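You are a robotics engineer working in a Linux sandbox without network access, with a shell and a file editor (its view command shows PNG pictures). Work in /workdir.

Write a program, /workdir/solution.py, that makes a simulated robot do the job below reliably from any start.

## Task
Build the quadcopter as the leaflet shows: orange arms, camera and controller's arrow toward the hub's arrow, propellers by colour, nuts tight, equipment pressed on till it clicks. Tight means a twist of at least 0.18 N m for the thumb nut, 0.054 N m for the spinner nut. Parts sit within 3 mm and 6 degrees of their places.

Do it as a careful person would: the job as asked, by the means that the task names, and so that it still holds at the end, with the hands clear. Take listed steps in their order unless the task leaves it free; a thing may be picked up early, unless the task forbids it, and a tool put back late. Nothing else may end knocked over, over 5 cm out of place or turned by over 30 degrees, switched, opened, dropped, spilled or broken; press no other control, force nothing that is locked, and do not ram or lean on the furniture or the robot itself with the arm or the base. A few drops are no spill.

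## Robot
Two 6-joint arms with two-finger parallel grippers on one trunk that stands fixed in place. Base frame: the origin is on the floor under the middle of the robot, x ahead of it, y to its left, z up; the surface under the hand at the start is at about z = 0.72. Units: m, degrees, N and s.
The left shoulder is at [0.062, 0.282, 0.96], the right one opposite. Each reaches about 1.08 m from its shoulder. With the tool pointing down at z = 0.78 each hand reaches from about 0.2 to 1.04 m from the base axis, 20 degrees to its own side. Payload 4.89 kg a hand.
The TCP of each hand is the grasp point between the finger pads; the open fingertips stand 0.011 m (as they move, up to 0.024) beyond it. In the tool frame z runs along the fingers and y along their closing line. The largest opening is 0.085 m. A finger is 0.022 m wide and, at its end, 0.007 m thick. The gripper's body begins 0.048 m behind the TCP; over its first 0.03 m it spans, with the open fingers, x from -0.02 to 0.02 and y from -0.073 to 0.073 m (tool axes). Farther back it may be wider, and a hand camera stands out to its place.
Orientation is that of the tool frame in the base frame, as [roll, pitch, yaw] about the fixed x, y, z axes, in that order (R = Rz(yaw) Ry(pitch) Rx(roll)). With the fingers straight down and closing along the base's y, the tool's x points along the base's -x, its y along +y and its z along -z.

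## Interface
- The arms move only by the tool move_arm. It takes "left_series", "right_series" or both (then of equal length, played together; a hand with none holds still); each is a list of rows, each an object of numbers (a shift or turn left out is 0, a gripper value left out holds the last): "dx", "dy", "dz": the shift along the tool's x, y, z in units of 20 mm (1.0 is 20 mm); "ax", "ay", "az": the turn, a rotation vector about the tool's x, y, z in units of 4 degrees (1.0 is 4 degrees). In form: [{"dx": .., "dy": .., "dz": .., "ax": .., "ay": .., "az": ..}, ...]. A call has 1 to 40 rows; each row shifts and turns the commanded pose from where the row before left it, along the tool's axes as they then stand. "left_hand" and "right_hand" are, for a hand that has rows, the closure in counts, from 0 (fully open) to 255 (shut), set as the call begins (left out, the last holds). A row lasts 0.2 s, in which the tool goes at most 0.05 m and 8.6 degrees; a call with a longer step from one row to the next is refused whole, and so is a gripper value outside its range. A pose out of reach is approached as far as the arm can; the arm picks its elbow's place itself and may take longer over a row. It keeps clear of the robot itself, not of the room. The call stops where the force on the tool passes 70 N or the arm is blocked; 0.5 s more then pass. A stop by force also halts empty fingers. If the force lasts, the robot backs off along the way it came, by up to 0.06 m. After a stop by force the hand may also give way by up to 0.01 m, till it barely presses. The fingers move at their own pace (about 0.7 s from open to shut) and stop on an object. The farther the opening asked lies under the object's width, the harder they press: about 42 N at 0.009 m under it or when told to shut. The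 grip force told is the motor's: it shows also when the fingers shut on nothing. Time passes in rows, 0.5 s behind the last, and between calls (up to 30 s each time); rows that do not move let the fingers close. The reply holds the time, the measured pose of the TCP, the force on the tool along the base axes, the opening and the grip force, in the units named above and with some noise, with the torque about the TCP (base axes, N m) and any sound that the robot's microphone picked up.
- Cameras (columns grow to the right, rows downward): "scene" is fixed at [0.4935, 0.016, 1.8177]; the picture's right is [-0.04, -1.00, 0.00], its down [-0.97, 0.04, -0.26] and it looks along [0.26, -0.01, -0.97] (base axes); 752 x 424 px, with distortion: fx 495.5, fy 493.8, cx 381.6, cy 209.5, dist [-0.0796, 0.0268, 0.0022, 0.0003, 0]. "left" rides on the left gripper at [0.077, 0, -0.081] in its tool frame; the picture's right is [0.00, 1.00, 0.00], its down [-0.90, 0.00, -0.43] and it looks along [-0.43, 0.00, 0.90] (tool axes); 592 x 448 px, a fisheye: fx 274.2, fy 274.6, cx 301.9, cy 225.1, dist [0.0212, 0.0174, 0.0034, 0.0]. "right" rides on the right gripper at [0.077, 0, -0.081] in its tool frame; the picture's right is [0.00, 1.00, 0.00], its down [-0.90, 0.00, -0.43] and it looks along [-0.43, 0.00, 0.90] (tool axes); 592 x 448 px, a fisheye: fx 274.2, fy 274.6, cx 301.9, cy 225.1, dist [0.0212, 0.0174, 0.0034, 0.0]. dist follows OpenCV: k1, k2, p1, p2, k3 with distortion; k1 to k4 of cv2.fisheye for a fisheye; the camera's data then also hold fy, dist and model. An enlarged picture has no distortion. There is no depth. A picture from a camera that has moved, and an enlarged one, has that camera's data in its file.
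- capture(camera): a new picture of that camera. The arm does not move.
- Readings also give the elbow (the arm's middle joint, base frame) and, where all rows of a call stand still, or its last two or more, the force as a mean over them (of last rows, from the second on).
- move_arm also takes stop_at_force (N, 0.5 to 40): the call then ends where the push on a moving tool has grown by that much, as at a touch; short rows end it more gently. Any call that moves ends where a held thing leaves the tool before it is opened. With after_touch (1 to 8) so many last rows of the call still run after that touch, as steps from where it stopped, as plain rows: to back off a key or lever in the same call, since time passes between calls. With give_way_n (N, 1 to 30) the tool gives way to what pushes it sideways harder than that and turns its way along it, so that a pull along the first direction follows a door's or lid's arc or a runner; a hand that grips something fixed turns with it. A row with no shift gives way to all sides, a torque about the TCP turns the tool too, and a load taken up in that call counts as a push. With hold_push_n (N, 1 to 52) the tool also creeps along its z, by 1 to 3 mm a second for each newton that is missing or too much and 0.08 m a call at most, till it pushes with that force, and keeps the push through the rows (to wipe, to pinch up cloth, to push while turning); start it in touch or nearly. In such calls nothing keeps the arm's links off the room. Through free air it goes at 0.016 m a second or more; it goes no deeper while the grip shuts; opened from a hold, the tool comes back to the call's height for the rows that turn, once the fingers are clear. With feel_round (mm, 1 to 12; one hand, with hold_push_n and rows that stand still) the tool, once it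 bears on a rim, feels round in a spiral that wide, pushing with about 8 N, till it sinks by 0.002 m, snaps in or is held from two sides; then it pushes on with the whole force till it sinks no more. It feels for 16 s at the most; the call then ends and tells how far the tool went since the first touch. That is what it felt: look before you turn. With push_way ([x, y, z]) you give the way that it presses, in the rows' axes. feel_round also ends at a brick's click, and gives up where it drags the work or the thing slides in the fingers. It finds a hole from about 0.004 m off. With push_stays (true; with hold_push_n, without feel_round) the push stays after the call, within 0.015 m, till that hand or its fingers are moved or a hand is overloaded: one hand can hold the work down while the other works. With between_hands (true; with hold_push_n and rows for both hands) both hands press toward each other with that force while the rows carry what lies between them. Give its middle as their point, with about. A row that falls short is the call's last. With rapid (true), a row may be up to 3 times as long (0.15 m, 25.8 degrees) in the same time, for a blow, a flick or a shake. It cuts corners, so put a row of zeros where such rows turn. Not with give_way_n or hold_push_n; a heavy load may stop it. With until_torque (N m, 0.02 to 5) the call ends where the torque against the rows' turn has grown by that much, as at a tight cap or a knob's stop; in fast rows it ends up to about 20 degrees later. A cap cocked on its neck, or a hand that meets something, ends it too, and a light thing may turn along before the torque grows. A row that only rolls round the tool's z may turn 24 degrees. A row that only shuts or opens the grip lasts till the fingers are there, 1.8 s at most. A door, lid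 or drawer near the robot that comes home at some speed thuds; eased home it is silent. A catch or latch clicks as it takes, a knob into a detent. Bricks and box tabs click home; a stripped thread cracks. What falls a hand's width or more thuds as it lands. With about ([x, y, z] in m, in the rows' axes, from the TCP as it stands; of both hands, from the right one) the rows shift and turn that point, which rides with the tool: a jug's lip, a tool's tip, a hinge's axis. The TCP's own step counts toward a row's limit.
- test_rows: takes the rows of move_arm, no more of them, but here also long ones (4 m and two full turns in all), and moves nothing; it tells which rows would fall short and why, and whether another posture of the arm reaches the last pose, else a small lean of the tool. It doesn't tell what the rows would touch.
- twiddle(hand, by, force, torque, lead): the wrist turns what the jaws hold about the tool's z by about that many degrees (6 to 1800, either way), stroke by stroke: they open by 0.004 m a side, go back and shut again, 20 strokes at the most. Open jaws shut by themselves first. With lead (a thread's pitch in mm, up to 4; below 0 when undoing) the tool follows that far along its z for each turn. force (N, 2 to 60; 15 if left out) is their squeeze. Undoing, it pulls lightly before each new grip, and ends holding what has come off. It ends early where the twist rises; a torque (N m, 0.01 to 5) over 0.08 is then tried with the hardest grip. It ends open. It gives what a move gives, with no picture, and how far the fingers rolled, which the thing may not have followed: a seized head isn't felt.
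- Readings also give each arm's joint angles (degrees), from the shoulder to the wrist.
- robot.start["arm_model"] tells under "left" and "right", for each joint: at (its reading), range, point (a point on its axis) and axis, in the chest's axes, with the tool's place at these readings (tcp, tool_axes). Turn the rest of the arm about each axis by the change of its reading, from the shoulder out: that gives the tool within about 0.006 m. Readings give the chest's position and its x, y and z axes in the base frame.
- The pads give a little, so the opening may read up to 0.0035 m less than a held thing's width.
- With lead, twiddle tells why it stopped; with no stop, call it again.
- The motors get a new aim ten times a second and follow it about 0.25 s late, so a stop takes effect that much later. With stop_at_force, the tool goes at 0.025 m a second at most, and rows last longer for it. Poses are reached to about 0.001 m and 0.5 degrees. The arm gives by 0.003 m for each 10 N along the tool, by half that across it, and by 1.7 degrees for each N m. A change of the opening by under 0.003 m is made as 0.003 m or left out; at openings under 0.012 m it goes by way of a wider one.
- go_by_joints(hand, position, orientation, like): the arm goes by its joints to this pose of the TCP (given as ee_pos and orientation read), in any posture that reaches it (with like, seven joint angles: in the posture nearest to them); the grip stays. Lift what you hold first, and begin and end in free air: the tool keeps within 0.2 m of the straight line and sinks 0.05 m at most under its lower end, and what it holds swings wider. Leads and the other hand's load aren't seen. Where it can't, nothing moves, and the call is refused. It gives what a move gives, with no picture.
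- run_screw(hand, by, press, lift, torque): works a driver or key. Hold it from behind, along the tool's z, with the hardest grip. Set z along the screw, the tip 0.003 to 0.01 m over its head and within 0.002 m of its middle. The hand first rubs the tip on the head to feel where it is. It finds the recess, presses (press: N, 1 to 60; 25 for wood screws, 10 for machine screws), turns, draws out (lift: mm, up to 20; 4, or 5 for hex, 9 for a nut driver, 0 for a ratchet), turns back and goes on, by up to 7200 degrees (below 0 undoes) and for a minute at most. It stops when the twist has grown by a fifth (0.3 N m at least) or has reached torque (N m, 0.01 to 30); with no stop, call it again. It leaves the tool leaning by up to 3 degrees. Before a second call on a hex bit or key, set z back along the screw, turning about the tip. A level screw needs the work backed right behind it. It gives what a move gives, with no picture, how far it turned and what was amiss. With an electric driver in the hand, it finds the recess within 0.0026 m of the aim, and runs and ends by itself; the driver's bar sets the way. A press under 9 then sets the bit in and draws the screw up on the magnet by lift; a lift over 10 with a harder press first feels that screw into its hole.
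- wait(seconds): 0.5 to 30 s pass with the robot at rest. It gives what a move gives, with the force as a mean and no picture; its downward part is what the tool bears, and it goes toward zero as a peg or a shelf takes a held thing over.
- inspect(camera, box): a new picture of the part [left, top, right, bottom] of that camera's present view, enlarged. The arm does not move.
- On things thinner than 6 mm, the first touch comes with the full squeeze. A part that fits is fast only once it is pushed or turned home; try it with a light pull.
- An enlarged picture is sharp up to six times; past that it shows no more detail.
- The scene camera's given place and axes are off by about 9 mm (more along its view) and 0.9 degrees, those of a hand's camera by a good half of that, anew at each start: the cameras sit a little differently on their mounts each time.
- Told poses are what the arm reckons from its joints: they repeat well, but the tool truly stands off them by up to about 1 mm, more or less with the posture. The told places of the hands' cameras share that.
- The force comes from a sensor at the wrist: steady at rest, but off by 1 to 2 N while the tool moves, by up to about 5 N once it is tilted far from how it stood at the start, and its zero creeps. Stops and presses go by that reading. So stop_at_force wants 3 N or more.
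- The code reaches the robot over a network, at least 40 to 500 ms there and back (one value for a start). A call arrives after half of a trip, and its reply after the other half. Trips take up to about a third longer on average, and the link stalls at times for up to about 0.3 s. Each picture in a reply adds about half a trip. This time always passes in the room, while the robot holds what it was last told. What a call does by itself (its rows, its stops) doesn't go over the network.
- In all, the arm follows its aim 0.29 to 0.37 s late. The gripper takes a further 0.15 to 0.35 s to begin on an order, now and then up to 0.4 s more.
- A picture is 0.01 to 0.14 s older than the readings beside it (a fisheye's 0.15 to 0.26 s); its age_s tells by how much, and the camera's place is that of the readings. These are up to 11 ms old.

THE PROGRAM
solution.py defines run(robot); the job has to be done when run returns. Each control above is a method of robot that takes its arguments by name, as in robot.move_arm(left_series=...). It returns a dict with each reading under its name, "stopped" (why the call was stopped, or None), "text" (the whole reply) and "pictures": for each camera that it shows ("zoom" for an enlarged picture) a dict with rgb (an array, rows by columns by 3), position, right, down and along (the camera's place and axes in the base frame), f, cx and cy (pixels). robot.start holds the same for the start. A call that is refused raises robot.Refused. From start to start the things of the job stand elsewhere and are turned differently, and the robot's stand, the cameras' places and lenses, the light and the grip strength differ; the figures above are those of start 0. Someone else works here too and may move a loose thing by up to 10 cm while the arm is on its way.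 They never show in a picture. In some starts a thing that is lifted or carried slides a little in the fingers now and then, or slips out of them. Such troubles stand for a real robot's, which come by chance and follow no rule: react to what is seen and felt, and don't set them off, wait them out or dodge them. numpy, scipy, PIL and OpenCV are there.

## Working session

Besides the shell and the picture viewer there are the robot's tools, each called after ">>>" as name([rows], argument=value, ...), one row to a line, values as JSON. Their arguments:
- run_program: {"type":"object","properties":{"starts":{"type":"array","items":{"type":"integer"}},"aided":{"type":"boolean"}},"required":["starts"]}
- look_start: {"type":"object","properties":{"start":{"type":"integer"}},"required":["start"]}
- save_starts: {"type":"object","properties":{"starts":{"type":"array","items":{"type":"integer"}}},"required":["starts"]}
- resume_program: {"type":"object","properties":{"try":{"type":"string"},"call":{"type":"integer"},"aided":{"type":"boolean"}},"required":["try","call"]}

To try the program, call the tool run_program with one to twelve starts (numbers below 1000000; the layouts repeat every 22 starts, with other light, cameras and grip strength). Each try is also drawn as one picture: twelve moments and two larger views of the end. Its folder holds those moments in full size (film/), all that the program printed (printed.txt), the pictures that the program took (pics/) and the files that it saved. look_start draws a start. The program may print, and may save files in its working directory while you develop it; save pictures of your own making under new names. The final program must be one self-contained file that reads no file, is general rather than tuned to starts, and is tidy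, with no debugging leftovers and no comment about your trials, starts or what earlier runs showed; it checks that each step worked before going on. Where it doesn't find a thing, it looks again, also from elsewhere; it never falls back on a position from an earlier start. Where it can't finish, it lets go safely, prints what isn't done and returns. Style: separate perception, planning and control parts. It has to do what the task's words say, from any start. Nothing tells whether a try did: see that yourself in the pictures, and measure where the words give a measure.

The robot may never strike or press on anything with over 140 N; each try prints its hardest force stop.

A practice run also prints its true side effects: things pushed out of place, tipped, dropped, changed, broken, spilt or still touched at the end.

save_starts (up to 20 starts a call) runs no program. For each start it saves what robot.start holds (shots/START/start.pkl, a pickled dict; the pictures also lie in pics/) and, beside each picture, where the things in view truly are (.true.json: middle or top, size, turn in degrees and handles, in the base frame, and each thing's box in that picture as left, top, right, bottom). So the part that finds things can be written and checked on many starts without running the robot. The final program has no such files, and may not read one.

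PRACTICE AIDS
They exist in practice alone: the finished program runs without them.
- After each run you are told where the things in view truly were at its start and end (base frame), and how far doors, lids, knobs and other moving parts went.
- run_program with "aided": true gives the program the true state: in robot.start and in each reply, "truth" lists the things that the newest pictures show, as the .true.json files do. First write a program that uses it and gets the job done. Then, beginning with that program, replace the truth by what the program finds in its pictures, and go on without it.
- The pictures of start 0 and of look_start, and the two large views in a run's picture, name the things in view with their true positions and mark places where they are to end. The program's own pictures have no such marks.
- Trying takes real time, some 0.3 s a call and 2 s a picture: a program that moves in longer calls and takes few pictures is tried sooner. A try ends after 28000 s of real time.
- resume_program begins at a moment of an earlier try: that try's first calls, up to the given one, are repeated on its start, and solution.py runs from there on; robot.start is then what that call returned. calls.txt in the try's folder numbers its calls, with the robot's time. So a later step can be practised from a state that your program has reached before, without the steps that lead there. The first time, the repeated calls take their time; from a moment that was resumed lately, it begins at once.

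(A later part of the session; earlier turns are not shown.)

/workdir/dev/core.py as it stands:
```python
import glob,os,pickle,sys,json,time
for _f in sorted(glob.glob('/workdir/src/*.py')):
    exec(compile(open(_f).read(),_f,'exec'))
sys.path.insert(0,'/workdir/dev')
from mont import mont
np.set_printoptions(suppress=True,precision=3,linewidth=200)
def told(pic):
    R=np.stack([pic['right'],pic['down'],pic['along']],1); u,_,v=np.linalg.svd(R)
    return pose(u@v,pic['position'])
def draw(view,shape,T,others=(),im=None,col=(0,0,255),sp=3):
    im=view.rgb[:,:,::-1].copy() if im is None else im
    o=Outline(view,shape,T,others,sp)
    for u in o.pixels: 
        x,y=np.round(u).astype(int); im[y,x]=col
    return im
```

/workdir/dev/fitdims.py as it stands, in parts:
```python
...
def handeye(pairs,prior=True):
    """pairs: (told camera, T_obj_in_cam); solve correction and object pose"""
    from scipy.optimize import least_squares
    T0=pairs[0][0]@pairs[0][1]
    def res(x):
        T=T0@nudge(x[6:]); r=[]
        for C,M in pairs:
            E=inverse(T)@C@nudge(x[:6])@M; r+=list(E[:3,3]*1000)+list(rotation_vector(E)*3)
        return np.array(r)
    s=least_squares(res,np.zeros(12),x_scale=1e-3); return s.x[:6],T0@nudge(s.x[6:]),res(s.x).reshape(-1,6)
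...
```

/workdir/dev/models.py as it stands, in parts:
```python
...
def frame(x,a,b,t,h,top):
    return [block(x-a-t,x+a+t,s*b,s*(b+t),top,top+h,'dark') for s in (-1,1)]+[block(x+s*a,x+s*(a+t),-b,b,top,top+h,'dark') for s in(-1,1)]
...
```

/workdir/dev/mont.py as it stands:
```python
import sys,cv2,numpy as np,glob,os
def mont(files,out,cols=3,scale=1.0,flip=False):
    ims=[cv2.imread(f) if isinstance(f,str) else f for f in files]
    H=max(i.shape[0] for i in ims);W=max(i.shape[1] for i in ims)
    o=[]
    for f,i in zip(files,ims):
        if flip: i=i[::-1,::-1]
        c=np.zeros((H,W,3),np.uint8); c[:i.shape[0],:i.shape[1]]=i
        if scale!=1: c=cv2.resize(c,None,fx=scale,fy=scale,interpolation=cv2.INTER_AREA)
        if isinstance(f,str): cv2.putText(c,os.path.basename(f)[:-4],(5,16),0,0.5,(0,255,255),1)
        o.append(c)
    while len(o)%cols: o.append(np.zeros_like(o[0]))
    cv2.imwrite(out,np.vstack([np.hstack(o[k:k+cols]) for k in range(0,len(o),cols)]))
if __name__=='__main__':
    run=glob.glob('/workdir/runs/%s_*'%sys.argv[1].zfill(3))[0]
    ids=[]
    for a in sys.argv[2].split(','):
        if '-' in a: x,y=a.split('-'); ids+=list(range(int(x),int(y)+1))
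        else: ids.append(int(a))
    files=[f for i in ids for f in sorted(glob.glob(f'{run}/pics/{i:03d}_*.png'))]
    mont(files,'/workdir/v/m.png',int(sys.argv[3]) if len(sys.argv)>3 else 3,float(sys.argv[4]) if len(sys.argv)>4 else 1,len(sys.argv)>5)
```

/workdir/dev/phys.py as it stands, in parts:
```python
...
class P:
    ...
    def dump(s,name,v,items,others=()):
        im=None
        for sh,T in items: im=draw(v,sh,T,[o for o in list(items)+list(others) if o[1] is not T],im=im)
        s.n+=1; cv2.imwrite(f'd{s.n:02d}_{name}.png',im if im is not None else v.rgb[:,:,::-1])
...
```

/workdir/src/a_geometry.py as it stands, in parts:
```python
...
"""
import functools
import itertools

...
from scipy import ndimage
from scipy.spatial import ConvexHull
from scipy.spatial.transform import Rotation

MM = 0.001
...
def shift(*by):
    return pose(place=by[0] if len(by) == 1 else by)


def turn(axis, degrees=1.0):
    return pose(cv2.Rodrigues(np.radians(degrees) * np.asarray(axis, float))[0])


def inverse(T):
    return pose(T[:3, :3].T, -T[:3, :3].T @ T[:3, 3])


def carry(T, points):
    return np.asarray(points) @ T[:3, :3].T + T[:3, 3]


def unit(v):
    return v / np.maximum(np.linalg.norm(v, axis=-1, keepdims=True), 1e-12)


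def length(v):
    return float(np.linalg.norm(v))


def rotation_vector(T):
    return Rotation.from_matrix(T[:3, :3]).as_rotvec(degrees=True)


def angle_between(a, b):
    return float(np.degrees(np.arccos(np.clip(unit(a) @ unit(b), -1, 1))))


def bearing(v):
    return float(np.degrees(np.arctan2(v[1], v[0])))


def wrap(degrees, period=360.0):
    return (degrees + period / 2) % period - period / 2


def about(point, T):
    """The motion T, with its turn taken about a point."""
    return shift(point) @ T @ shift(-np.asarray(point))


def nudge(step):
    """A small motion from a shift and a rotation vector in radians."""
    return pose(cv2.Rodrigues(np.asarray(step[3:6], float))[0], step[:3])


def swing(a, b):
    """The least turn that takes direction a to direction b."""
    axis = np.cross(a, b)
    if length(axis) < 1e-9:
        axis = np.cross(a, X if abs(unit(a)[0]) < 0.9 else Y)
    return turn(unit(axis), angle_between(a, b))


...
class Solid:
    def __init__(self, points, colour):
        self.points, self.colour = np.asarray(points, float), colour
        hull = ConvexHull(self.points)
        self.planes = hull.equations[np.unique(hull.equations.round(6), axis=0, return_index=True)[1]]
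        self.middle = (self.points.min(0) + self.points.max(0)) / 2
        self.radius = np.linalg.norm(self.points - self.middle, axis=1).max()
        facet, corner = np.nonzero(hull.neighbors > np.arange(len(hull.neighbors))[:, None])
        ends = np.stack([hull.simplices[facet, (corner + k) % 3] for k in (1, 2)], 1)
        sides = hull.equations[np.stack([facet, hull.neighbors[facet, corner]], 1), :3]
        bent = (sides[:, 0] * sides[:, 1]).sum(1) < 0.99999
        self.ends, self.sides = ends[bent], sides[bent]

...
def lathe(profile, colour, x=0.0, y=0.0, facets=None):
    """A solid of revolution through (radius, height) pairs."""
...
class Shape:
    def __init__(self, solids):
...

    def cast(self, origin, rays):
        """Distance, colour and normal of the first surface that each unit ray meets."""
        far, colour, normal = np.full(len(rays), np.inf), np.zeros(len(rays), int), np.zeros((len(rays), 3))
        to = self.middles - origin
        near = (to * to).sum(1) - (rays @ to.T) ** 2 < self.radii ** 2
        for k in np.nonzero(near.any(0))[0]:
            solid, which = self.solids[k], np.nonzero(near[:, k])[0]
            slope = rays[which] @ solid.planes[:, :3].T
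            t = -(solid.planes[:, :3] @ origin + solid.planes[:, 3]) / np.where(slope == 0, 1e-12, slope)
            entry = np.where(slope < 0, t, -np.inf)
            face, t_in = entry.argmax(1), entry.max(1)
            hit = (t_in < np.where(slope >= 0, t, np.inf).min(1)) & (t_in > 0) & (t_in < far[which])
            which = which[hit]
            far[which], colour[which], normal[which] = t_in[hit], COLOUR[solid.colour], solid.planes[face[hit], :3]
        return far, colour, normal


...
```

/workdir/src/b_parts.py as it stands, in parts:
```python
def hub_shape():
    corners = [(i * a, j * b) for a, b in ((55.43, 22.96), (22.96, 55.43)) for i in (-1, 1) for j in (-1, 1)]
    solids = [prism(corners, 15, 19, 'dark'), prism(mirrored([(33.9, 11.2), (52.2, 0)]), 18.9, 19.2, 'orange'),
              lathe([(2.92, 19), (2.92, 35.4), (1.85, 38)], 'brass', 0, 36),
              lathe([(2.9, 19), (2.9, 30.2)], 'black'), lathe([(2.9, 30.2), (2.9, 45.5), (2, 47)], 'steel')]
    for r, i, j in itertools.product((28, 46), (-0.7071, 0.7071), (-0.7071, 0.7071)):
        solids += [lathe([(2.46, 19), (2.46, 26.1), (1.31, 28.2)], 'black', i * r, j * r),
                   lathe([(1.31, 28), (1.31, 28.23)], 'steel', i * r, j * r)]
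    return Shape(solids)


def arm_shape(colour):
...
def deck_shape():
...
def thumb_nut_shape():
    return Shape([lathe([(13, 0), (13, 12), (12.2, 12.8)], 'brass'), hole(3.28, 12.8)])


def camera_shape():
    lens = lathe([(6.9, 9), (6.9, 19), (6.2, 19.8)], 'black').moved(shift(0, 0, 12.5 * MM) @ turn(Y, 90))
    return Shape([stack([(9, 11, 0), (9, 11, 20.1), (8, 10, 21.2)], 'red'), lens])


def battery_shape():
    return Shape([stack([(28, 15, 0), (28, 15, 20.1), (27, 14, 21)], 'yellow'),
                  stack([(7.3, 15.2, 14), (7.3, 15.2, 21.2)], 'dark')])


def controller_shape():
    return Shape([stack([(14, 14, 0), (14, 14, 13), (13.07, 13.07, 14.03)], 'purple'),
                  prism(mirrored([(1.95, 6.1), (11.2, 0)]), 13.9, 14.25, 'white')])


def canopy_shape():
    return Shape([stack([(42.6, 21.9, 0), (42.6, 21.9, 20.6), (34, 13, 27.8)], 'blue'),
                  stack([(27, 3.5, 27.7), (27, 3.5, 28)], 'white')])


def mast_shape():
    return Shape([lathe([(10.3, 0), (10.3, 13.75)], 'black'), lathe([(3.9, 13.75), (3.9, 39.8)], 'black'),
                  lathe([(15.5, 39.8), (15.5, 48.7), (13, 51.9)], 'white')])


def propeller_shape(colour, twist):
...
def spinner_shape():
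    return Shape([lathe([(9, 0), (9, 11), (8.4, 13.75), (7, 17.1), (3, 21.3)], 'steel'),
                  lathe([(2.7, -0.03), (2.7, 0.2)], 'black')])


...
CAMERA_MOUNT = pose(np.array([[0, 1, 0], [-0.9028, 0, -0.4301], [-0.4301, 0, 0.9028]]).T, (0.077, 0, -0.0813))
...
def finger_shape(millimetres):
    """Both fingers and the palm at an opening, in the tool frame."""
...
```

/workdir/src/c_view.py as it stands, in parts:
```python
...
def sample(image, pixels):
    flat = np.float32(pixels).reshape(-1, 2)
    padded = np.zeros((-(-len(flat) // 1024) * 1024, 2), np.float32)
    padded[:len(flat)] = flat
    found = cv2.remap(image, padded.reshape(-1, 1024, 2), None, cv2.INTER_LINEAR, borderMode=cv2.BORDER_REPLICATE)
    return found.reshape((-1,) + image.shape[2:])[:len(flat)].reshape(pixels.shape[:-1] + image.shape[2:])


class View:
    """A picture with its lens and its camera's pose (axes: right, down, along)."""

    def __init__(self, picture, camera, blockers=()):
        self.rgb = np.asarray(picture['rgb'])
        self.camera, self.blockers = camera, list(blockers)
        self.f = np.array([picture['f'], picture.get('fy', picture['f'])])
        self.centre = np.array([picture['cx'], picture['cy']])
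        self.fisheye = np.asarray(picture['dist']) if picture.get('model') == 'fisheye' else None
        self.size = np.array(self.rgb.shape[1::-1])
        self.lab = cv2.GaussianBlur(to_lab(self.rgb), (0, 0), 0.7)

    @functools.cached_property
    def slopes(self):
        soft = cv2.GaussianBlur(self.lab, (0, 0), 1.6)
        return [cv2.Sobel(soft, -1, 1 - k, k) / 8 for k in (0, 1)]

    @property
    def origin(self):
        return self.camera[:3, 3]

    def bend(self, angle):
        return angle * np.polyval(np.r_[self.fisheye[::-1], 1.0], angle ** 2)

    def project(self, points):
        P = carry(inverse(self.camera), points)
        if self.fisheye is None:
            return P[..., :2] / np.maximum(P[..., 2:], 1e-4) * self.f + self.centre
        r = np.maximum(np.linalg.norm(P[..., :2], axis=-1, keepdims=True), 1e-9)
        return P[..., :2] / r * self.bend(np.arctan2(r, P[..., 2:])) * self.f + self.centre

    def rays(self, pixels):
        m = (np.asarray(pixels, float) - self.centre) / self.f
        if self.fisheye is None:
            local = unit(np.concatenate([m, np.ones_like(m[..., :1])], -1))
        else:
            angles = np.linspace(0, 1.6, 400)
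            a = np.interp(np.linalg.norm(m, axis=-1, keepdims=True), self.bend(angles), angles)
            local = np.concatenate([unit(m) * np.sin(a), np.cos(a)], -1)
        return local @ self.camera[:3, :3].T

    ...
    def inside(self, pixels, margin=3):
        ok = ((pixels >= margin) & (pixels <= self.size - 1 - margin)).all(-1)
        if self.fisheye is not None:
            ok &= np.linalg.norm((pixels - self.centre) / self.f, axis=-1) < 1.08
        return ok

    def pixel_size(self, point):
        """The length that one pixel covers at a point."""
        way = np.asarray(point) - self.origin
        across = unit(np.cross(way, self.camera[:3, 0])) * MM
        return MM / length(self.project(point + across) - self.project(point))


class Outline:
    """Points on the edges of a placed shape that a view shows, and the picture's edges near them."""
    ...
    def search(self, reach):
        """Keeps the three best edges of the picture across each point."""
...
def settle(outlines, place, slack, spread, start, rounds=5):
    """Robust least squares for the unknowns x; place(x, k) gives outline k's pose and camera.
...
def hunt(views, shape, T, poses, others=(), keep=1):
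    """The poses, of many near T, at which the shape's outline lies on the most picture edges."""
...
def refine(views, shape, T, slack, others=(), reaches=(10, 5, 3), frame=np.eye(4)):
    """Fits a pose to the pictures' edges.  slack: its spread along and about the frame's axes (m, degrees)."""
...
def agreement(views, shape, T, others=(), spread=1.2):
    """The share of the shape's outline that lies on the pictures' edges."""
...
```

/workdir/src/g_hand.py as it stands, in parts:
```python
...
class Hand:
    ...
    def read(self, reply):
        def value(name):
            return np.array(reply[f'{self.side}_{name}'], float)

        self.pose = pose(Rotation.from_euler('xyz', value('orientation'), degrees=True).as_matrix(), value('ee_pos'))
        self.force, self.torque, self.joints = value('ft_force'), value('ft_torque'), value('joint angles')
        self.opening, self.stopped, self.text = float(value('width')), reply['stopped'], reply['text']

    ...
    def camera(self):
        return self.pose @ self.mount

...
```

View /workdir/v/m.png

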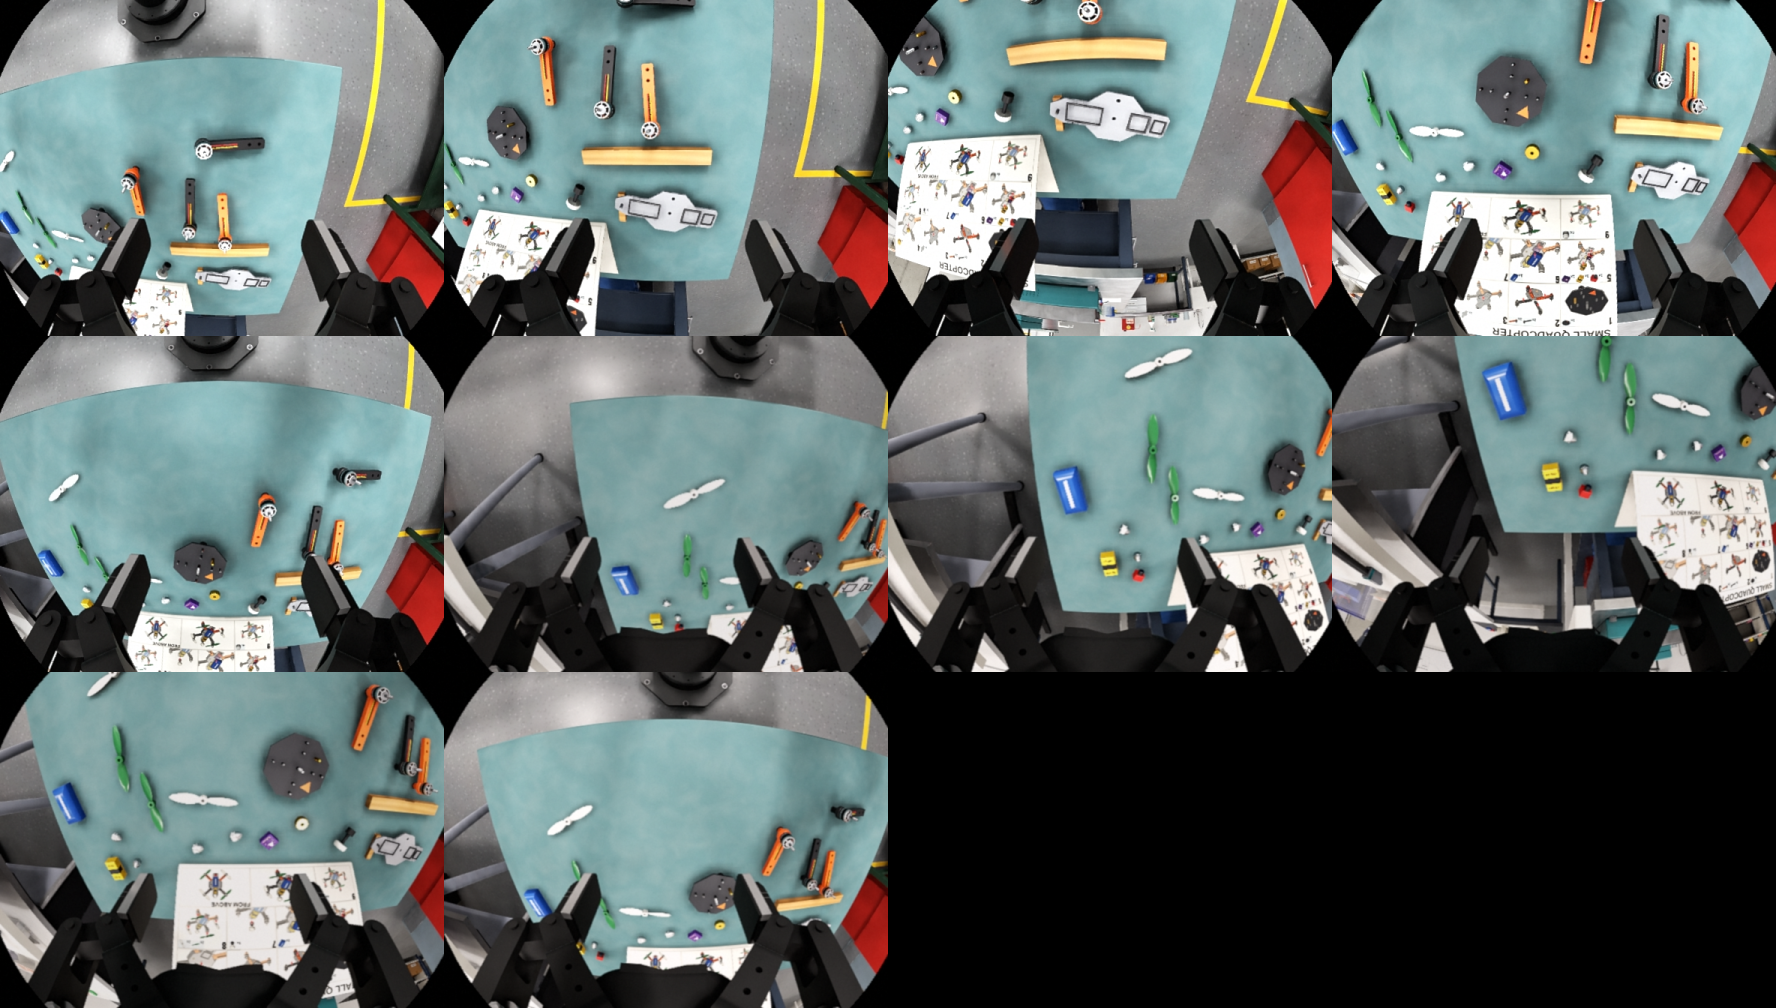

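```bash
cd /workdir
python - <<'E'
import re
p='/workdir/src/a_geometry.py'; s=open(p).read()
s=s.replace("import functools\n","import dataclasses\nimport functools\n").replace("from scipy.spatial import ConvexHull\n","from scipy.optimize import least_squares\nfrom scipy.spatial import ConvexHull\n")
s=s.replace('''        hull = ConvexHull(self.points)
        self.planes''','''        hull = ConvexHull(self.points)
        self.volume = hull.volume
        self.planes''')
s=s.replace('''    def cast(self, origin, rays):
        """Distance''','''    @functools.cached_property
    def wire(self):
        """Points along all edges, at most one in each 2 mm cube."""
        a, b = self.points[self.ends[:, 0]], self.points[self.ends[:, 1]]
        points = np.vstack([np.linspace(p, q, 2 + int(length(q - p) / (2 * MM))) for p, q in zip(a, b)])
        return points[np.unique(np.floor(points / (2 * MM)), axis=0, return_index=True)[1]]

    def from_above(self, T, spacing):
        """The top surface of the placed shape on a grid: points and their colours."""
        placed = carry(T, self.points)
        low, high = np.floor(placed.min(0) / spacing), np.ceil(placed.max(0) / spacing)
        cells = np.mgrid[low[0]:high[0] + 1, low[1]:high[1] + 1, :1].reshape(3, -1).T * spacing
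        cells[:, 2] = placed[:, 2].mean()
        eye = carry(T, self.middle) + 100 * Z
        rays = unit(cells - eye)
        far, colour, _, _ = cast([(self, T)], eye, rays)
        hit = np.isfinite(far)
        return eye + rays[hit] * far[hit, None], colour[hit]

    def cast(self, origin, rays):
        """Distance''')
open(p,'w').write(s)
E
cat > src/bb_kinds.py <<'E'


# ======================================================================================
# The job: kinds of parts, how each is taken, and the leaflet's steps
# ======================================================================================

TABLE = 0.72
ROUND = range(0, 360, 15)


@dataclasses.dataclass
class Pinch:
    """A line on a part that the pads close on.  The frame's z runs along it and its y across the jaws."""
    frame: np.ndarray
    half: float
    width: float
    seat_depths: tuple = ()
    flat: bool = False


def pinches(width, low, high, bearings=(0, 180), x=0.0, tips=(), flat=True):
    """Pinches on an upright line; the hand's camera lies toward the bearing.

    tips: the heights of the fingertips at which the part can be put on, best first.
    """
    middle = (low + high) / 2
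    return [Pinch(shift(x * MM, 0, middle * MM) @ turn(Z, b), (high - low) / 2 * MM, width * MM,
                  tuple((middle - tip) * MM for tip in tips), flat and bearings is not ROUND) for b in bearings]


def end_pinches(height, half):
    """Pinches from a part's underside to its top."""
    return [Pinch(shift(0, 0, height / 2 * MM) @ turn(Y, b) @ turn(X, 90), half * MM, height * MM) for b in (0, 180)]


@dataclasses.dataclass(eq=False)
class Kind:
    """fold: how many turns about z look alike (0: round).  hover: the gap over the seat for aiming."""
    name: str
    shape: Shape
    fold: int
    pinches: list
    hover: float
    lean: float = 0.0
    snaps: bool = False
    thread: tuple = ()
    propped: tuple = ()

    @functools.cached_property
    def rests(self):
        """The ways it can lie on the table, each centred on the origin; the most upright comes first."""
        solids, points = self.shape.solids, self.shape.points
        centre = np.average([s.points.mean(0) for s in solids], 0, [s.volume for s in solids])
        planes = ConvexHull(points - centre).equations
        downs, heights = planes[:, :3], -planes[:, 3]
        stable = ((downs * heights[:, None]) @ downs.T - heights).max(1) < 1e-5
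        kept = []
        for down in downs[stable][np.argsort(heights[stable])]:
            down = down if self.fold else np.array([length(down[:2]), 0, down[2]])
            twins = [carry(turn(Z, 360 * k / max(self.fold, 1)), down) for k in range(max(self.fold, 1))]
            if all(angle_between(twin, other) > 25 for twin in twins for other in kept):
                kept.append(down)
        turns = [swing(down, -Z) for down in sorted(kept, key=lambda down: down[2])]
        return [shift(*-carry(R, self.shape.middle)[:2], -carry(R, points)[:, 2].min()) @ R for R in turns]

    def twins(self):
        return [turn(Z, a) for a in (np.arange(self.fold) * 360 / self.fold if self.fold else ROUND)]


def arm_kind(name, colour):
    beam = [p for x in (62, 52, 70) for p in pinches(18, 19, 29, (180,), x, (14, 18, 22)) + pinches(18, 19, 29, (0,), x)]
    return Kind(name, arm_shape(colour), 1, beam + pinches(25.8, 33, 47, ROUND, 97), 13 * MM, lean=30,
                propped=(shift(-50.5 * MM, 0, 0),))


def deck_kind():
    tongues = [p for x, b in ((-64, 0), (64, 180), (-76, 0), (78, 180))
               for p in pinches(48, 0, 4.1, (b,), x, (-1, 0.4, 1.4)) + pinches(48, 0, 4.1, (b + 180,), x)]
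    on_holder = (shift(7 * MM, 0, 12 * MM),) + tuple(shift(7 * MM, 0, 11 * MM) @ turn(Y, a) for a in (-6, 6))
    return Kind('top deck', deck_shape(), 1, tongues, 22 * MM, lean=40, propped=on_holder)


def propeller_kind(colour, twist):
    return Kind(f'{colour} propeller', propeller_shape(colour, twist), 2, pinches(14.8, 0, 10.9, tips=(1.5,)), 24 * MM)


HUB = Kind('hub', hub_shape(), 1, pinches(5.8, 31, 45, ROUND, tips=(30, 34)), 10 * MM, lean=30)
ORANGE_ARM, BLACK_ARM, DECK = arm_kind('orange arm', 'orange'), arm_kind('black arm', 'dark'), deck_kind()
THUMB_NUT = Kind('thumb nut', thumb_nut_shape(), 0, pinches(25.5, 0, 12, ROUND, tips=(5,)) + end_pinches(12.8, 10),
                 16 * MM, thread=(1.0, 5.7 * MM, 0.23))
CAMERA = Kind('camera', camera_shape(), 1, pinches(22, 0, 20, tips=(6,)) + pinches(28.8, 7, 18, (90, 270), 5.4)
              + end_pinches(21.2, 8), 7 * MM, snaps=True)
BATTERY = Kind('battery', battery_shape(), 2, pinches(30, 0, 20, tips=(6,)) + pinches(56, 0, 20, (90, 270))
               + end_pinches(21.2, 13), 7 * MM, snaps=True)
CONTROLLER = Kind('controller', controller_shape(), 1, pinches(28, 0, 13, tips=(4.5,)) + pinches(28, 0, 13, (90, 270))
                  + end_pinches(14, 12), 7 * MM, snaps=True)
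CANOPY = Kind('canopy', canopy_shape(), 2, pinches(43.8, 0, 20, tips=(5,)), 20 * MM, snaps=True)
MAST = Kind('mast', mast_shape(), 0, pinches(31, 39.8, 48.7, ROUND, tips=(38,)) + pinches(20.6, 0, 13.7, ROUND)
            + end_pinches(51.9, 9), 15 * MM, snaps=True)
GREEN_PROPELLER, WHITE_PROPELLER = propeller_kind('green', -0.3), propeller_kind('white', 0.3)
SPINNER = Kind('spinner nut', spinner_shape(), 0, pinches(18, 0, 11, ROUND, tips=(2,)) + end_pinches(21.3, 3),
               12 * MM, thread=(0.8, 4.85 * MM, 0.11))


@dataclasses.dataclass(eq=False)
class Step:
    """One part's place in the frame of the part that carries it; number is the leaflet's."""
    number: int
    kind: Kind
    carrier: 'Step' = None
    seat: np.ndarray = dataclasses.field(default_factory=pose)

    @property
    def on_hub(self):
        return self.carrier.on_hub @ self.seat if self.carrier else self.seat


def leaflet_steps():
    hub = Step(1, HUB)
    arms = [Step(2, ORANGE_ARM if abs(a) < 90 else BLACK_ARM, hub, turn(Z, a) @ shift(28 * MM, 0, 0))
            for a in (45, -135, -45, 135)]
    deck = Step(3, DECK, hub, shift(0, 0, 29 * MM))
    on_deck = [Step(number, kind, deck, shift(x * MM, 0, 4.1 * MM)) for number, kind, x in (
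        (4, THUMB_NUT, 0), (5, CAMERA, 81), (5, BATTERY, -52.5), (5, CONTROLLER, 44), (6, CANOPY, 23), (7, MAST, -98))]
    propellers = [Step(8, kind, arm, shift(97 * MM, 0, 51.1 * MM) @ turn(Z, 90))
                  for arm, kind in zip(arms, 2 * [GREEN_PROPELLER] + 2 * [WHITE_PROPELLER])]
    spinners = [Step(9, SPINNER, arm, shift(97 * MM, 0, 62 * MM)) for arm in arms]
    return [hub, *arms, deck, *on_deck, *propellers, *spinners]


STEPS = leaflet_steps()
E
cat >> src/c_view.py <<'E'


def shifted(T, reach, count, frame=np.eye(4), yaws=(0,), centre=None):
    """Poses on a grid round T, across the frame's z, turned about it as well."""
    grid, centre = np.linspace(-reach, reach, count), T[:3, 3] if centre is None else centre
    moves = np.array([shift(frame[:3, :3] @ [x, y, 0]) for x in grid for y in grid])
    return np.concatenate([moves @ about(centre, turn(frame[:3, 2], yaw)) @ T for yaw in yaws])


def fit_mount(views, shape, T):
    """Finds where a hand's camera truly sits, from pictures of a level shape taken from several sides.

    Gives the camera's pose on the hand, the shape's pose, and how well the two explain the pictures.
    """
    sightings = []
    for view in views:
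        tries = [shift(view.camera[:3, 2] * depth * MM) @ T for depth in (-14, 0, 14)]
        tries = [hunt([view], shape, P, shifted(P, 16 * MM, 23, view.camera, (-4, 0, 4)))[0] for P in tries]
        tries = [refine([view], shape, P, (8 * MM,) * 3 + (1, 1, 3)) for P in tries]
        sightings.append(inverse(view.camera) @ max(tries, key=lambda P: agreement([view], shape, P)))
    slack = np.r_[[10 * MM] * 3, np.radians([1, 1, 1]), 30 * MM, 30 * MM, 0.7 * MM, np.radians([0.15, 0.15, 10])]

    def misses(x):
        gaps = [inverse(T @ nudge(x[6:])) @ view.tool @ CAMERA_MOUNT @ nudge(x[:6]) @ seen
                for view, seen in zip(views, sightings)]
        return np.r_[np.ravel([np.r_[gap[:3, 3] / MM, rotation_vector(gap) * 2] for gap in gaps]), x / slack]

    x = least_squares(misses, np.zeros(12), x_scale=slack, loss='soft_l1').x
    for reach in (6, 3):
        for view in views:
            view.camera = view.tool @ CAMERA_MOUNT @ nudge(x[:6])
        outlines = [Outline(view, shape, T @ nudge(x[6:])) for view in views]
        for outline in outlines:
            outline.search(reach)
        x, _ = settle(outlines, lambda x, k: (T @ nudge(x[6:]), views[k].tool @ CAMERA_MOUNT @ nudge(x[:6])),
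                      slack, reach / 2.5, x)
    return CAMERA_MOUNT @ nudge(x[:6]), T @ nudge(x[6:]), agreement(views, shape, T @ nudge(x[6:]), spread=2.0)
E
python - <<'E'
p='/workdir/src/c_view.py'; s=open(p).read()
s=s.replace('''    def __init__(self, picture, camera, blockers=()):
        self.rgb = np.asarray(picture['rgb'])
        self.camera, self.blockers = camera, list(blockers)
''','''    def __init__(self, picture, tool, mount, blockers=()):
        self.rgb = np.asarray(picture['rgb'])
        self.tool, self.camera, self.blockers = tool, tool @ mount, list(blockers)
''')
open(p,'w').write(s)
E
cat > dev/off.py <<'E'
from core import *
STARTS=(0,1,5,8,9,10,11,12,13,15,18)
def load(s):
    D=pickle.load(open(f'/workdir/runs/016_start{s}/log.pkl','rb')); return D
def mk(l,mount): return View(l['pic'],l['pose'],mount,[(finger_shape(round(l['opening']/MM)),l['pose'])])
def hubT(D):
    t=[t for t in D['truth'] if 'hub' in t['name']][0]; return shift(*t['centre'][:2],0.72)@turn(Z,t['yaw']-90)
if __name__=='__main__':
    for k in dict.fromkeys(s.kind for s in STEPS): print(k.name,[(round(angle_between(R[:3,2],Z)),round(R[2,3]*1000,1)) for R in k.rests],len(k.shape.wire))
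    cal={}
    for s in STARTS:
        D=load(s); T0=hubT(D); cal[s]={}
        for h in SIDES:
            t=time.time(); vs=[mk(l,CAMERA_MOUNT) for l in D['log'] if l['tag']=='hub' and l['hand']==h]
            M,T,q=fit_mount(vs,HUB.shape,shift(0.004,-0.003,0)@T0@turn(Z,3)); cal[s][h]=M; E=inverse(CAMERA_MOUNT)@M
            print(s,h,len(vs),(E[:3,3]*1000).round(1),rotation_vector(E).round(2),'hub',((T[:3,3]-T0[:3,3])*1000).round(1),rotation_vector(inverse(T0)@T).round(2),'q %.2f t %.1f'%(q,time.time()-t))
    pickle.dump(cal,open('cal16.pkl','wb'))
E
cd dev; python off.py
```

```text
hub [(0, np.float64(-15.0)), (90, np.float64(55.4)), (90, np.float64(55.4)), (90, np.float64(55.4)), (90, np.float64(55.4)), (90, np.float64(55.4)), (90, np.float64(55.4)), (90, np.float64(55.4)), (90, np.float64(55.4)), (152, np.float64(42.6)), (152, np.float64(42.6)), (152, np.float64(42.6)), (180, np.float64(47.0))] 1137
orange arm [(11, np.float64(-16.8)), (90, np.float64(9.4)), (90, np.float64(9.4)), (90, np.float64(10.0)), (158, np.float64(30.6))] 1300
black arm [(11, np.float64(-16.8)), (90, np.float64(9.4)), (90, np.float64(9.4)), (90, np.float64(10.0)), (158, np.float64(30.6))] 1300
top deck [(0, np.float64(0.0)), (90, np.float64(48.0)), (90, np.float64(48.0)), (90, np.float64(98.0)), (90, np.float64(112.0)), (177, np.float64(11.5))] 1784
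thumb nut [(0, np.float64(0.0)), (90, np.float64(13.1)), (180, np.float64(12.8))] 272
camera [(0, np.float64(0.0)), (29, np.float64(4.4)), (90, np.float64(11.0)), (90, np.float64(11.0)), (90, np.float64(9.0)), (90, np.float64(19.8)), (180, np.float64(21.2))] 271
battery [(0, np.float64(0.0)), (89, np.float64(15.0)), (90, np.float64(28.0)), (180, np.float64(21.2))] 326
controller [(0, np.float64(0.0)), (90, np.float64(14.0)), (90, np.float64(14.0)), (90, np.float64(14.0)), (90, np.float64(14.0)), (179, np.float64(14.2))] 222
canopy [(0, np.float64(0.0)), (90, np.float64(21.9)), (90, np.float64(42.6)), (180, np.float64(28.0))] 530
mast [(0, np.float64(0.0)), (83, np.float64(10.3)), (180, np.float64(51.9))] 672
green propeller [(0, np.float64(0.0)), (71, np.float64(7.0)), (90, np.float64(63.5)), (112, np.float64(10.9)), (180, np.float64(10.9))] 320
white propeller [(0, np.float64(0.0)), (71, np.float64(7.0)), (90, np.float64(63.5)), (112, np.float64(10.9)), (180, np.float64(10.9))] 320
spinner nut [(0, np.float64(0.0)), (134, np.float64(16.9)), (180, np.float64(21.3))] 264
0 left 5 [-1.6 -1.1 -2.6] [ 0.3   0.27 -0.18] hub [0.5 0.3 0.8] [ 0.   -0.04  0.1 ] q 0.64 t 2.7
0 right 3 [ 1.1  5.6 -3.9] [0.09 0.32 0.24] hub [12.9 -2.1 -0. ] [ 0.01 -0.01 -0.27] q 0.32 t 1.0
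1 left 2 [ 1.7 -2.1 -2.5] [0.43 0.08 0.17] hub [-1.1 -1.7 -0. ] [ 0.03  0.06 -0.55] q 0.66 t 1.4
1 right 5 [1.4 2.7 6.8] [-0.13 -0.21  0.1 ] hub [-0.1 -0.4  0.6] [-0.05 -0.06 -0.36] q 0.64 t 3.0
5 left 6 [ 0.2 -3.8 12. ] [ 0.13 -0.02 -0.34] hub [-0.3  0.9 -0.1] [0.04 0.01 0.35] q 0.66 t 3.7
5 right 6 [ 2.6  2.5 -6.2] [ 0.26 -0.19 -0.09] hub [-0.2  0.5  0. ] [-0.   -0.    0.48] q 0.62 t 4.1
8 left 6 [ 1.2 -1.9  2. ] [ 0.02 -0.19 -0.14] hub [ 0.   0.1 -0.1] [-0.04  0.   -0.67] q 0.64 t 3.6
8 right 5 [-2.5  1.7 -0.2] [-0.1  -0.46 -0.1 ] hub [ 0.6 -0.1 -0.8] [-0.01 -0.06 -0.59] q 0.60 t 3.0
9 left 5 [-2.   0.4 10.4] [-0.23 -0.14  0.25] hub [ 1.   0.8 -0.7] [0.02 0.03 0.31] q 0.58 t 3.1
9 right 6 [-3.9 -2.7 -6.6] [-0.57 -0.36  0.26] hub [ 0.2 -0.1 -0.4] [-0.03  0.    0.08] q 0.59 t 3.3
10 left 6 [-2.7 -3.1  0.2] [-0.67 -0.44  0.65] hub [ 0.6 -0.2  0.8] [0.11 0.   0.07] q 0.63 t 3.8
10 right 5 [ 1.5 -2.5  3.1] [ 0.22 -0.31  0.24] hub [0.5 0.1 0. ] [ 0.04 -0.04 -0.07] q 0.66 t 2.9
11 left 6 [ 0.4  4.5 -1.3] [ 0.14 -0.68  0.46] hub [ 0.2  0.1 -0.6] [ 0.08  0.07 -0.81] q 0.63 t 4.0
11 right 5 [  2.4  -2.  -11.7] [-0.02 -0.38  0.51] hub [-0.2 -0.6 -0.6] [ 0.02  0.05 -0.68] q 0.61 t 3.4
12 left 2 [ 0.9 -1.7 -2.5] [-0.21  0.28  0.7 ] hub [ 0.6  0.5 -0. ] [-0.    0.12  0.99] q 0.67 t 1.3
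12 right 5 [ 0.8 -1.1 -8. ] [-0.2   0.37 -0.54] hub [-0.1  0.6  0.6] [0.01 0.03 0.61] q 0.62 t 3.2
13 left 5 [-0.1  1.3 -0.6] [-0.28  0.48  0.14] hub [-0.5  0.1  0.3] [ 0.02 -0.03  0.2 ] q 0.57 t 3.0
13 right 6 [-0.9 -0.7 -0.6] [ 0.19  0.07 -0.47] hub [-0.2  0.7 -0. ] [ 0.01 -0.04  0.25] q 0.68 t 3.3
15 left 2 [  5.8  -1.2 -12.3] [-0.06  0.46  0.11] hub [-0.2  0.1 -0. ] [0.01 0.02 0.81] q 0.63 t 1.3
15 right 5 [-4.1 -0.7 -5.7] [-0.43 -0.09  0.14] hub [ 0.7 -0.4  0.5] [ 0.03 -0.01  0.44] q 0.67 t 3.0
18 left 3 [ 0.9 -1.6  7.6] [ 0.15 -0.19  0.02] hub [-0.6  0.4 -0.5] [ 0.04 -0.1  -0.36] q 0.56 t 1.9
18 right 6 [-4.9 -5.  -2.5] [-0.42 -0.23  0.32] hub [-0.3 -0.5  0.3] [ 0.01  0.03 -0.19] q 0.59 t 3.9
```

```bash
cd /workdir; python - <<'E'
p='/workdir/src/a_geometry.py'; s=open(p).read()
s=s.replace('''        self.volume = hull.volume
''','''        corners = self.points[hull.simplices] - self.points[0]
        self.volume = hull.volume
        self.centroid = self.points[0] + np.average(corners.sum(1) / 4, 0, abs(np.linalg.det(corners)))
''')
open(p,'w').write(s)
p='/workdir/src/bb_kinds.py'; s=open(p).read()
s=s.replace("[s.points.mean(0) for s in solids]","[s.centroid for s in solids]")
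s=s.replace('''        kept = []
''','''        stable &= (heights < 1.8 * heights.min() + 2 * MM) | (downs[:, 2] < -0.97)
        kept = []
''')
open(p,'w').write(s)
p='/workdir/src/b_parts.py'; s=open(p).read()
s=s.replace("""              lathe([(2.92, 19), (2.92, 35.4), (1.85, 38)], 'brass', 0, 36),
""","""              lathe([(2.92, 19), (2.92, 35.4), (1.85, 38)], 'brass', 0, 36), lathe([(30, 0), (30, 15)], 'black'),
""")
open(p,'w').write(s)
E
cat > dev/t1.py <<'E'
from off import *
for k in dict.fromkeys(s.kind for s in STEPS): print(k.name,[(round(angle_between(R[:3,2],Z)),round(R[2,3]*1000)) for R in k.rests])
D=load(5)
for t in D['truth'][:16]: print({k:v for k,v in t.items() if k not in('box','handles')})
E
cd dev; python t1.py
```

```text
hub [(0, 0)]
orange arm [(11, -17), (90, 9), (90, 9)]
black arm [(11, -17), (90, 9), (90, 9)]
top deck [(0, 0)]
thumb nut [(0, 0), (90, 13), (180, 13)]
camera [(0, 0), (90, 11), (90, 11), (90, 9), (90, 20), (132, 22), (132, 22), (132, 20), (180, 21)]
battery [(0, 0), (89, 15), (180, 21)]
controller [(0, 0), (90, 14), (90, 14), (90, 14), (90, 14), (179, 14)]
canopy [(0, 0), (90, 22), (180, 28)]
mast [(0, 0), (83, 10), (180, 52)]
green propeller [(0, 0), (71, 7), (112, 11), (180, 11)]
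white propeller [(0, 0), (71, 7), (112, 11), (180, 11)]
spinner nut [(0, 0), (90, 9), (180, 21)]
{'name': 'quadcopter hub', 'centre': [0.745, 0.022, 0.743], 'size': [0.111, 0.111, 0.047], 'yaw': 122.0, 'tilt': 0, 'foot_top_z': [0.72, 0.767]}
{'name': 'motor arm', 'centre': [0.642, 0.146, 0.748], 'size': [0.122, 0.029, 0.071], 'yaw': 174.0, 'tilt': 11, 'foot_top_z': [0.701, 0.794]}
{'name': 'motor arm', 'centre': [0.7, 0.326, 0.748], 'size': [0.122, 0.029, 0.071], 'yaw': 4.0, 'tilt': 11, 'foot_top_z': [0.701, 0.794]}
{'name': 'motor arm', 'centre': [0.667, 0.258, 0.748], 'size': [0.122, 0.029, 0.071], 'yaw': -3.0, 'tilt': 11, 'foot_top_z': [0.701, 0.794]}
{'name': 'motor arm', 'centre': [0.537, 0.338, 0.748], 'size': [0.122, 0.029, 0.071], 'yaw': -89.0, 'tilt': 11, 'foot_top_z': [0.701, 0.794]}
{'name': 'top deck', 'centre': [0.921, 0.352, 0.74], 'size': [0.096, 0.21, 0.016], 'yaw': 169.0, 'tilt': 0, 'foot_top_z': [0.732, 0.748]}
{'name': 'small propeller', 'centre': [0.812, -0.141, 0.725], 'size': [0.127, 0.018, 0.011], 'yaw': -97.0, 'tilt': 0, 'foot_top_z': [0.72, 0.731]}
{'name': 'small propeller', 'centre': [0.817, -0.241, 0.725], 'size': [0.127, 0.018, 0.011], 'yaw': 10.0, 'tilt': 0, 'foot_top_z': [0.72, 0.731]}
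{'name': 'small propeller', 'centre': [0.57, -0.284, 0.725], 'size': [0.127, 0.018, 0.011], 'yaw': -64.0, 'tilt': 0, 'foot_top_z': [0.72, 0.731]}
{'name': 'small propeller', 'centre': [0.726, -0.291, 0.725], 'size': [0.127, 0.018, 0.011], 'yaw': 2.0, 'tilt': 0, 'foot_top_z': [0.72, 0.731]}
{'name': 'thumb nut', 'centre': [0.858, 0.052, 0.726], 'size': [0.026, 0.026, 0.013], 'yaw': -88.0, 'tilt': 0, 'foot_top_z': [0.72, 0.733]}
{'name': 'flight controller', 'centre': [0.899, -0.011, 0.727], 'size': [0.028, 0.028, 0.015], 'yaw': 139.0, 'tilt': 0, 'foot_top_z': [0.72, 0.735]}
{'name': 'small battery', 'centre': [0.98, -0.371, 0.731], 'size': [0.03, 0.056, 0.022], 'yaw': -81.0, 'tilt': 0, 'foot_top_z': [0.72, 0.742]}
{'name': 'nose camera', 'centre': [1.014, -0.3, 0.731], 'size': [0.022, 0.029, 0.022], 'yaw': -111.0, 'tilt': 0, 'foot_top_z': [0.72, 0.742]}
{'name': 'snap canopy', 'centre': [0.803, -0.442, 0.734], 'size': [0.044, 0.086, 0.028], 'yaw': 101.0, 'tilt': 0, 'foot_top_z': [0.72, 0.748]}
{'name': 'compass mast', 'centre': [0.89, 0.163, 0.734], 'size': [0.032, 0.032, 0.053], 'yaw': 71.0, 'tilt': 83, 'foot_top_z': [0.708, 0.759]}
```

```bash
cd /workdir; python - <<'E'
p='/workdir/src/b_parts.py'; s=open(p).read()
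s=s.replace("(9, 11, 20.1), (8, 10, 21.2)","(9, 11, 20.7), (8, 10, 21.8)").replace("shift(0, 0, 12.5 * MM)","shift(0, 0, 13 * MM)")
s=s.replace("(28, 15, 20.1), (27, 14, 21)","(28, 15, 20.7), (27, 14, 21.6)").replace("(7.3, 15.2, 21.2)","(7.3, 15.2, 21.8)")
s=s.replace("(14, 14, 13), (13.07, 13.07, 14.03)","(14, 14, 13.6), (13.07, 13.07, 14.6)").replace("13.9, 14.25, 'white'","14.5, 14.85, 'white'")
open(p,'w').write(s)
p='/workdir/src/bb_kinds.py'; s=open(p).read()
s=s.replace("end_pinches(21.2,","end_pinches(21.8,").replace("end_pinches(14,","end_pinches(14.8,")
open(p,'w').write(s)
E
cat >> dev/off.py <<'E'
E
python - <<'E'
p='/workdir/dev/off.py'; s=open(p).read()
s=s.replace("if __name__","""def survey(s):
    D=load(s); cal=pickle.load(open('/workdir/dev/cal16.pkl','rb'))[s]
    if s==0: cal['right']=CAMERA_MOUNT
    return D,[mk(l,cal[l['hand']]) for l in D['log'] if l['tag']=='survey']
NAMES={'quadcopter hub':[HUB],'motor arm':[ORANGE_ARM,BLACK_ARM],'top deck':[DECK],'small propeller':[GREEN_PROPELLER,WHITE_PROPELLER],'thumb nut':[THUMB_NUT],'flight controller':[CONTROLLER],'small battery':[BATTERY],'nose camera':[CAMERA],'snap canopy':[CANOPY],'compass mast':[MAST],'spinner nut':[SPINNER]}
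if __name__""")
open(p,'w').write(s)
E
cat > dev/t1.py <<'E'
from off import *
import matplotlib; 
E
python -c "import matplotlib" ; cat > dev/t1.py <<'E'
from off import *
S={}; ims=[]
for s in STARTS:
    D,vs=survey(s)
    g=np.mgrid[0.5:0.9:0.01,-0.35:0.35:0.01,0.72:0.73:1].reshape(3,-1).T
    tabs=[]
    for v in vs:
        px=v.project(g); c=sample(v.rgb,px[v.inside(px)&(px[:,1]<280)]); tabs.append(np.median(c,0))
    print(s,[t.astype(int).tolist() for t in tabs[1::2]])
    for t in D['truth']:
        ks=NAMES[t['name']]
        if ks[0] in(MAST,SPINNER): continue
        for v,tab in zip(vs,tabs):
            c=np.array(t['centre']); 
            if v.pixel_size(c)>1.5e-3 or not v.inside(v.project(c),30) or v.project(c)[1]>270: continue
            k=ks[0]
            R=turn(Z,t['yaw']-(0 if 'arm' in t['name'] or 'prop' in t['name'] else 90))@turn(Y,-t['tilt'] if 'arm' in t['name'] else 0)
            T=shift(c)@R@shift(-k.shape.middle)
            if k is DECK and t['tilt']: continue
            if len(ks)>1:
                col=sample(v.rgb,v.project(carry(T,[[0.028,0.006 if 'arm' in t['name'] else 0,0.029 if 'arm' in t['name'] else 0.006]])))[0].astype(float)
                k=ks[0] if (col[0]>1.5*col[2] if 'arm' in t['name'] else col[1]>1.3*col[0]) else ks[1]
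            T=refine([v],k.shape,T,(2e-3,2e-3,5e-4,.3,.3,2),reaches=(4,3))
            p,col=k.shape.from_above(T,0.002); px=v.project(p); im=sample(v.rgb,px).astype(float)
            for cc in np.unique(col):
                if (col==cc).sum()>12: S.setdefault((k.name,list(COLOURS)[cc]),[]).append(im[col==cc]*np.array(COLOURS['table'])/tab)
    c=sample(vs[1].rgb,vs[1].project(g)[vs[1].inside(vs[1].project(g))&(vs[1].project(g)[:,1]<280)]); S.setdefault(('table',''),[]).append(c*np.array(COLOURS['table'])/tabs[1])
for k,v in S.items():
    a=np.vstack(v); hsv=cv2.cvtColor(np.float32(a/255)[None],cv2.COLOR_RGB2HSV)[0]
    if k[1]=='red': hsv[:,0]=wrap(hsv[:,0])
    print(k,np.median(a,0).astype(int),'H',np.percentile(hsv[:,0],[15,50,85]).astype(int),'S',np.percentile(hsv[:,1],[15,50,85]).round(2),'V',np.percentile(hsv[:,2],[15,50,85]).round(2))
E
cd dev; python t1.py
```

```text
0 [[141, 180, 180], [149, 190, 189], [133, 175, 176], [139, 186, 186], [144, 190, 190]]
1 [[113, 154, 160], [113, 154, 158], [119, 165, 172], [107, 149, 154], [117, 160, 166]]
5 [[128, 168, 168], [134, 177, 176], [115, 146, 146], [111, 146, 146], [133, 169, 169]]
8 [[134, 167, 160], [135, 167, 160], [151, 197, 195], [129, 176, 173], [145, 189, 187]]
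9 [[163, 194, 193], [168, 200, 197], [151, 183, 184], [144, 179, 179], [169, 204, 204]]
10 [[133, 177, 178], [130, 174, 176], [145, 193, 194], [122, 167, 168], [144, 192, 194]]
11 [[146, 176, 165], [145, 175, 165], [135, 171, 169], [135, 172, 170], [137, 174, 172]]
12 [[143, 197, 209], [156, 214, 227], [129, 182, 193], [130, 184, 195], [133, 186, 198]]
13 [[110, 145, 148], [105, 139, 143], [157, 217, 227], [135, 193, 202], [164, 225, 235]]
15 [[104, 146, 151], [98, 137, 142], [103, 146, 156], [109, 151, 159], [121, 169, 181]]
18 [[127, 166, 184], [120, 157, 173], [111, 144, 149], [108, 143, 148], [110, 143, 148]]
('hub', 'dark') [74 83 87] H [185 196 204] S [0.11 0.14 0.19] V [0.29 0.34 0.41]
('hub', 'black') [ 86  97 100] H [181 189 199] S [0.1  0.14 0.18] V [0.22 0.39 0.55]
('hub', 'steel') [128 145 147] H [178 186 192] S [0.09 0.13 0.16] V [0.43 0.58 0.74]
('hub', 'orange') [197 181 121] H [38 44 69] S [0.21 0.39 0.51] V [0.68 0.78 0.87]
('orange arm', 'black') [135 114  83] H [ 27 149 185] S [0.09 0.16 0.77] V [0.34 0.56 0.74]
('orange arm', 'steel') [164 186 184] H [153 179 188] S [0.08 0.13 0.19] V [0.57 0.74 0.89]
('orange arm', 'orange') [204 169  98] H [29 39 54] S [0.32 0.52 0.67] V [0.7  0.8  0.89]
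('orange arm', 'yellow') [195 172  86] H [39 46 57] S [0.44 0.58 0.66] V [0.67 0.77 0.87]
('orange arm', 'red') [168  99  53] H [18 23 31] S [0.55 0.68 0.81] V [0.55 0.66 0.77]
('black arm', 'dark') [72 79 77] H [ 66 182 199] S [0.09 0.16 0.32] V [0.22 0.33 0.54]
('black arm', 'black') [117 110  87] H [ 35 172 191] S [0.08 0.15 0.56] V [0.19 0.49 0.7 ]
('black arm', 'steel') [162 187 185] H [162 180 188] S [0.09 0.13 0.19] V [0.56 0.74 0.88]
('black arm', 'yellow') [159 158  94] H [50 59 70] S [0.32 0.42 0.51] V [0.54 0.64 0.73]
('black arm', 'red') [126  77  62] H [ 4 13 25] S [0.38 0.51 0.62] V [0.42 0.5  0.58]
('top deck', 'dark') [ 96 107 113] H [190 196 202] S [0.12 0.13 0.22] V [0.33 0.44 0.56]
('top deck', 'black') [100 113 115] H [187 197 203] S [0.11 0.14 0.21] V [0.27 0.45 0.6 ]
('top deck', 'grey') [184 207 213] H [186 192 198] S [0.11 0.13 0.2 ] V [0.71 0.84 0.96]
('white propeller', 'white') [199 225 222] H [141 174 186] S [0.07 0.13 0.2 ] V [0.79 0.89 0.98]
('green propeller', 'green') [ 74 161 105] H [137 141 149] S [0.39 0.53 0.61] V [0.55 0.63 0.71]
('controller', 'white') [198 218 234] H [180 211 252] S [0.07 0.16 0.26] V [0.81 0.92 0.98]
('controller', 'purple') [119 106 170] H [210 257 264] S [0.2  0.38 0.55] V [0.57 0.67 0.81]
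('battery', 'dark') [79 88 78] H [ 73 132 186] S [0.07 0.13 0.35] V [0.29 0.35 0.54]
('battery', 'yellow') [197 219 119] H [65 73 92] S [0.28 0.46 0.57] V [0.76 0.86 0.95]
('canopy', 'white') [196 224 225] H [174 189 207] S [0.1  0.15 0.29] V [0.83 0.88 1.05]
('canopy', 'blue') [ 56 117 196] H [208 214 217] S [0.46 0.72 0.82] V [0.66 0.77 0.88]
('table', '') [112 165 165] H [178 181 183] S [0.3  0.33 0.36] V [0.47 0.65 0.7 ]
('thumb nut', 'brass') [198 218 139] H [ 62  77 159] S [0.16 0.31 0.55] V [0.77 0.86 0.95]
('camera', 'black') [68 67 67] H [  4 180 200] S [0.07 0.22 0.4 ] V [0.2  0.3  0.44]
('camera', 'red') [211 114 107] H [2 3 5] S [0.35 0.5  0.65] V [0.7  0.83 0.92]Traceback (most recent call last):
  File "<string>", line 1, in <module>
    import matplotlib
ModuleNotFoundError: No module named 'matplotlib'
```

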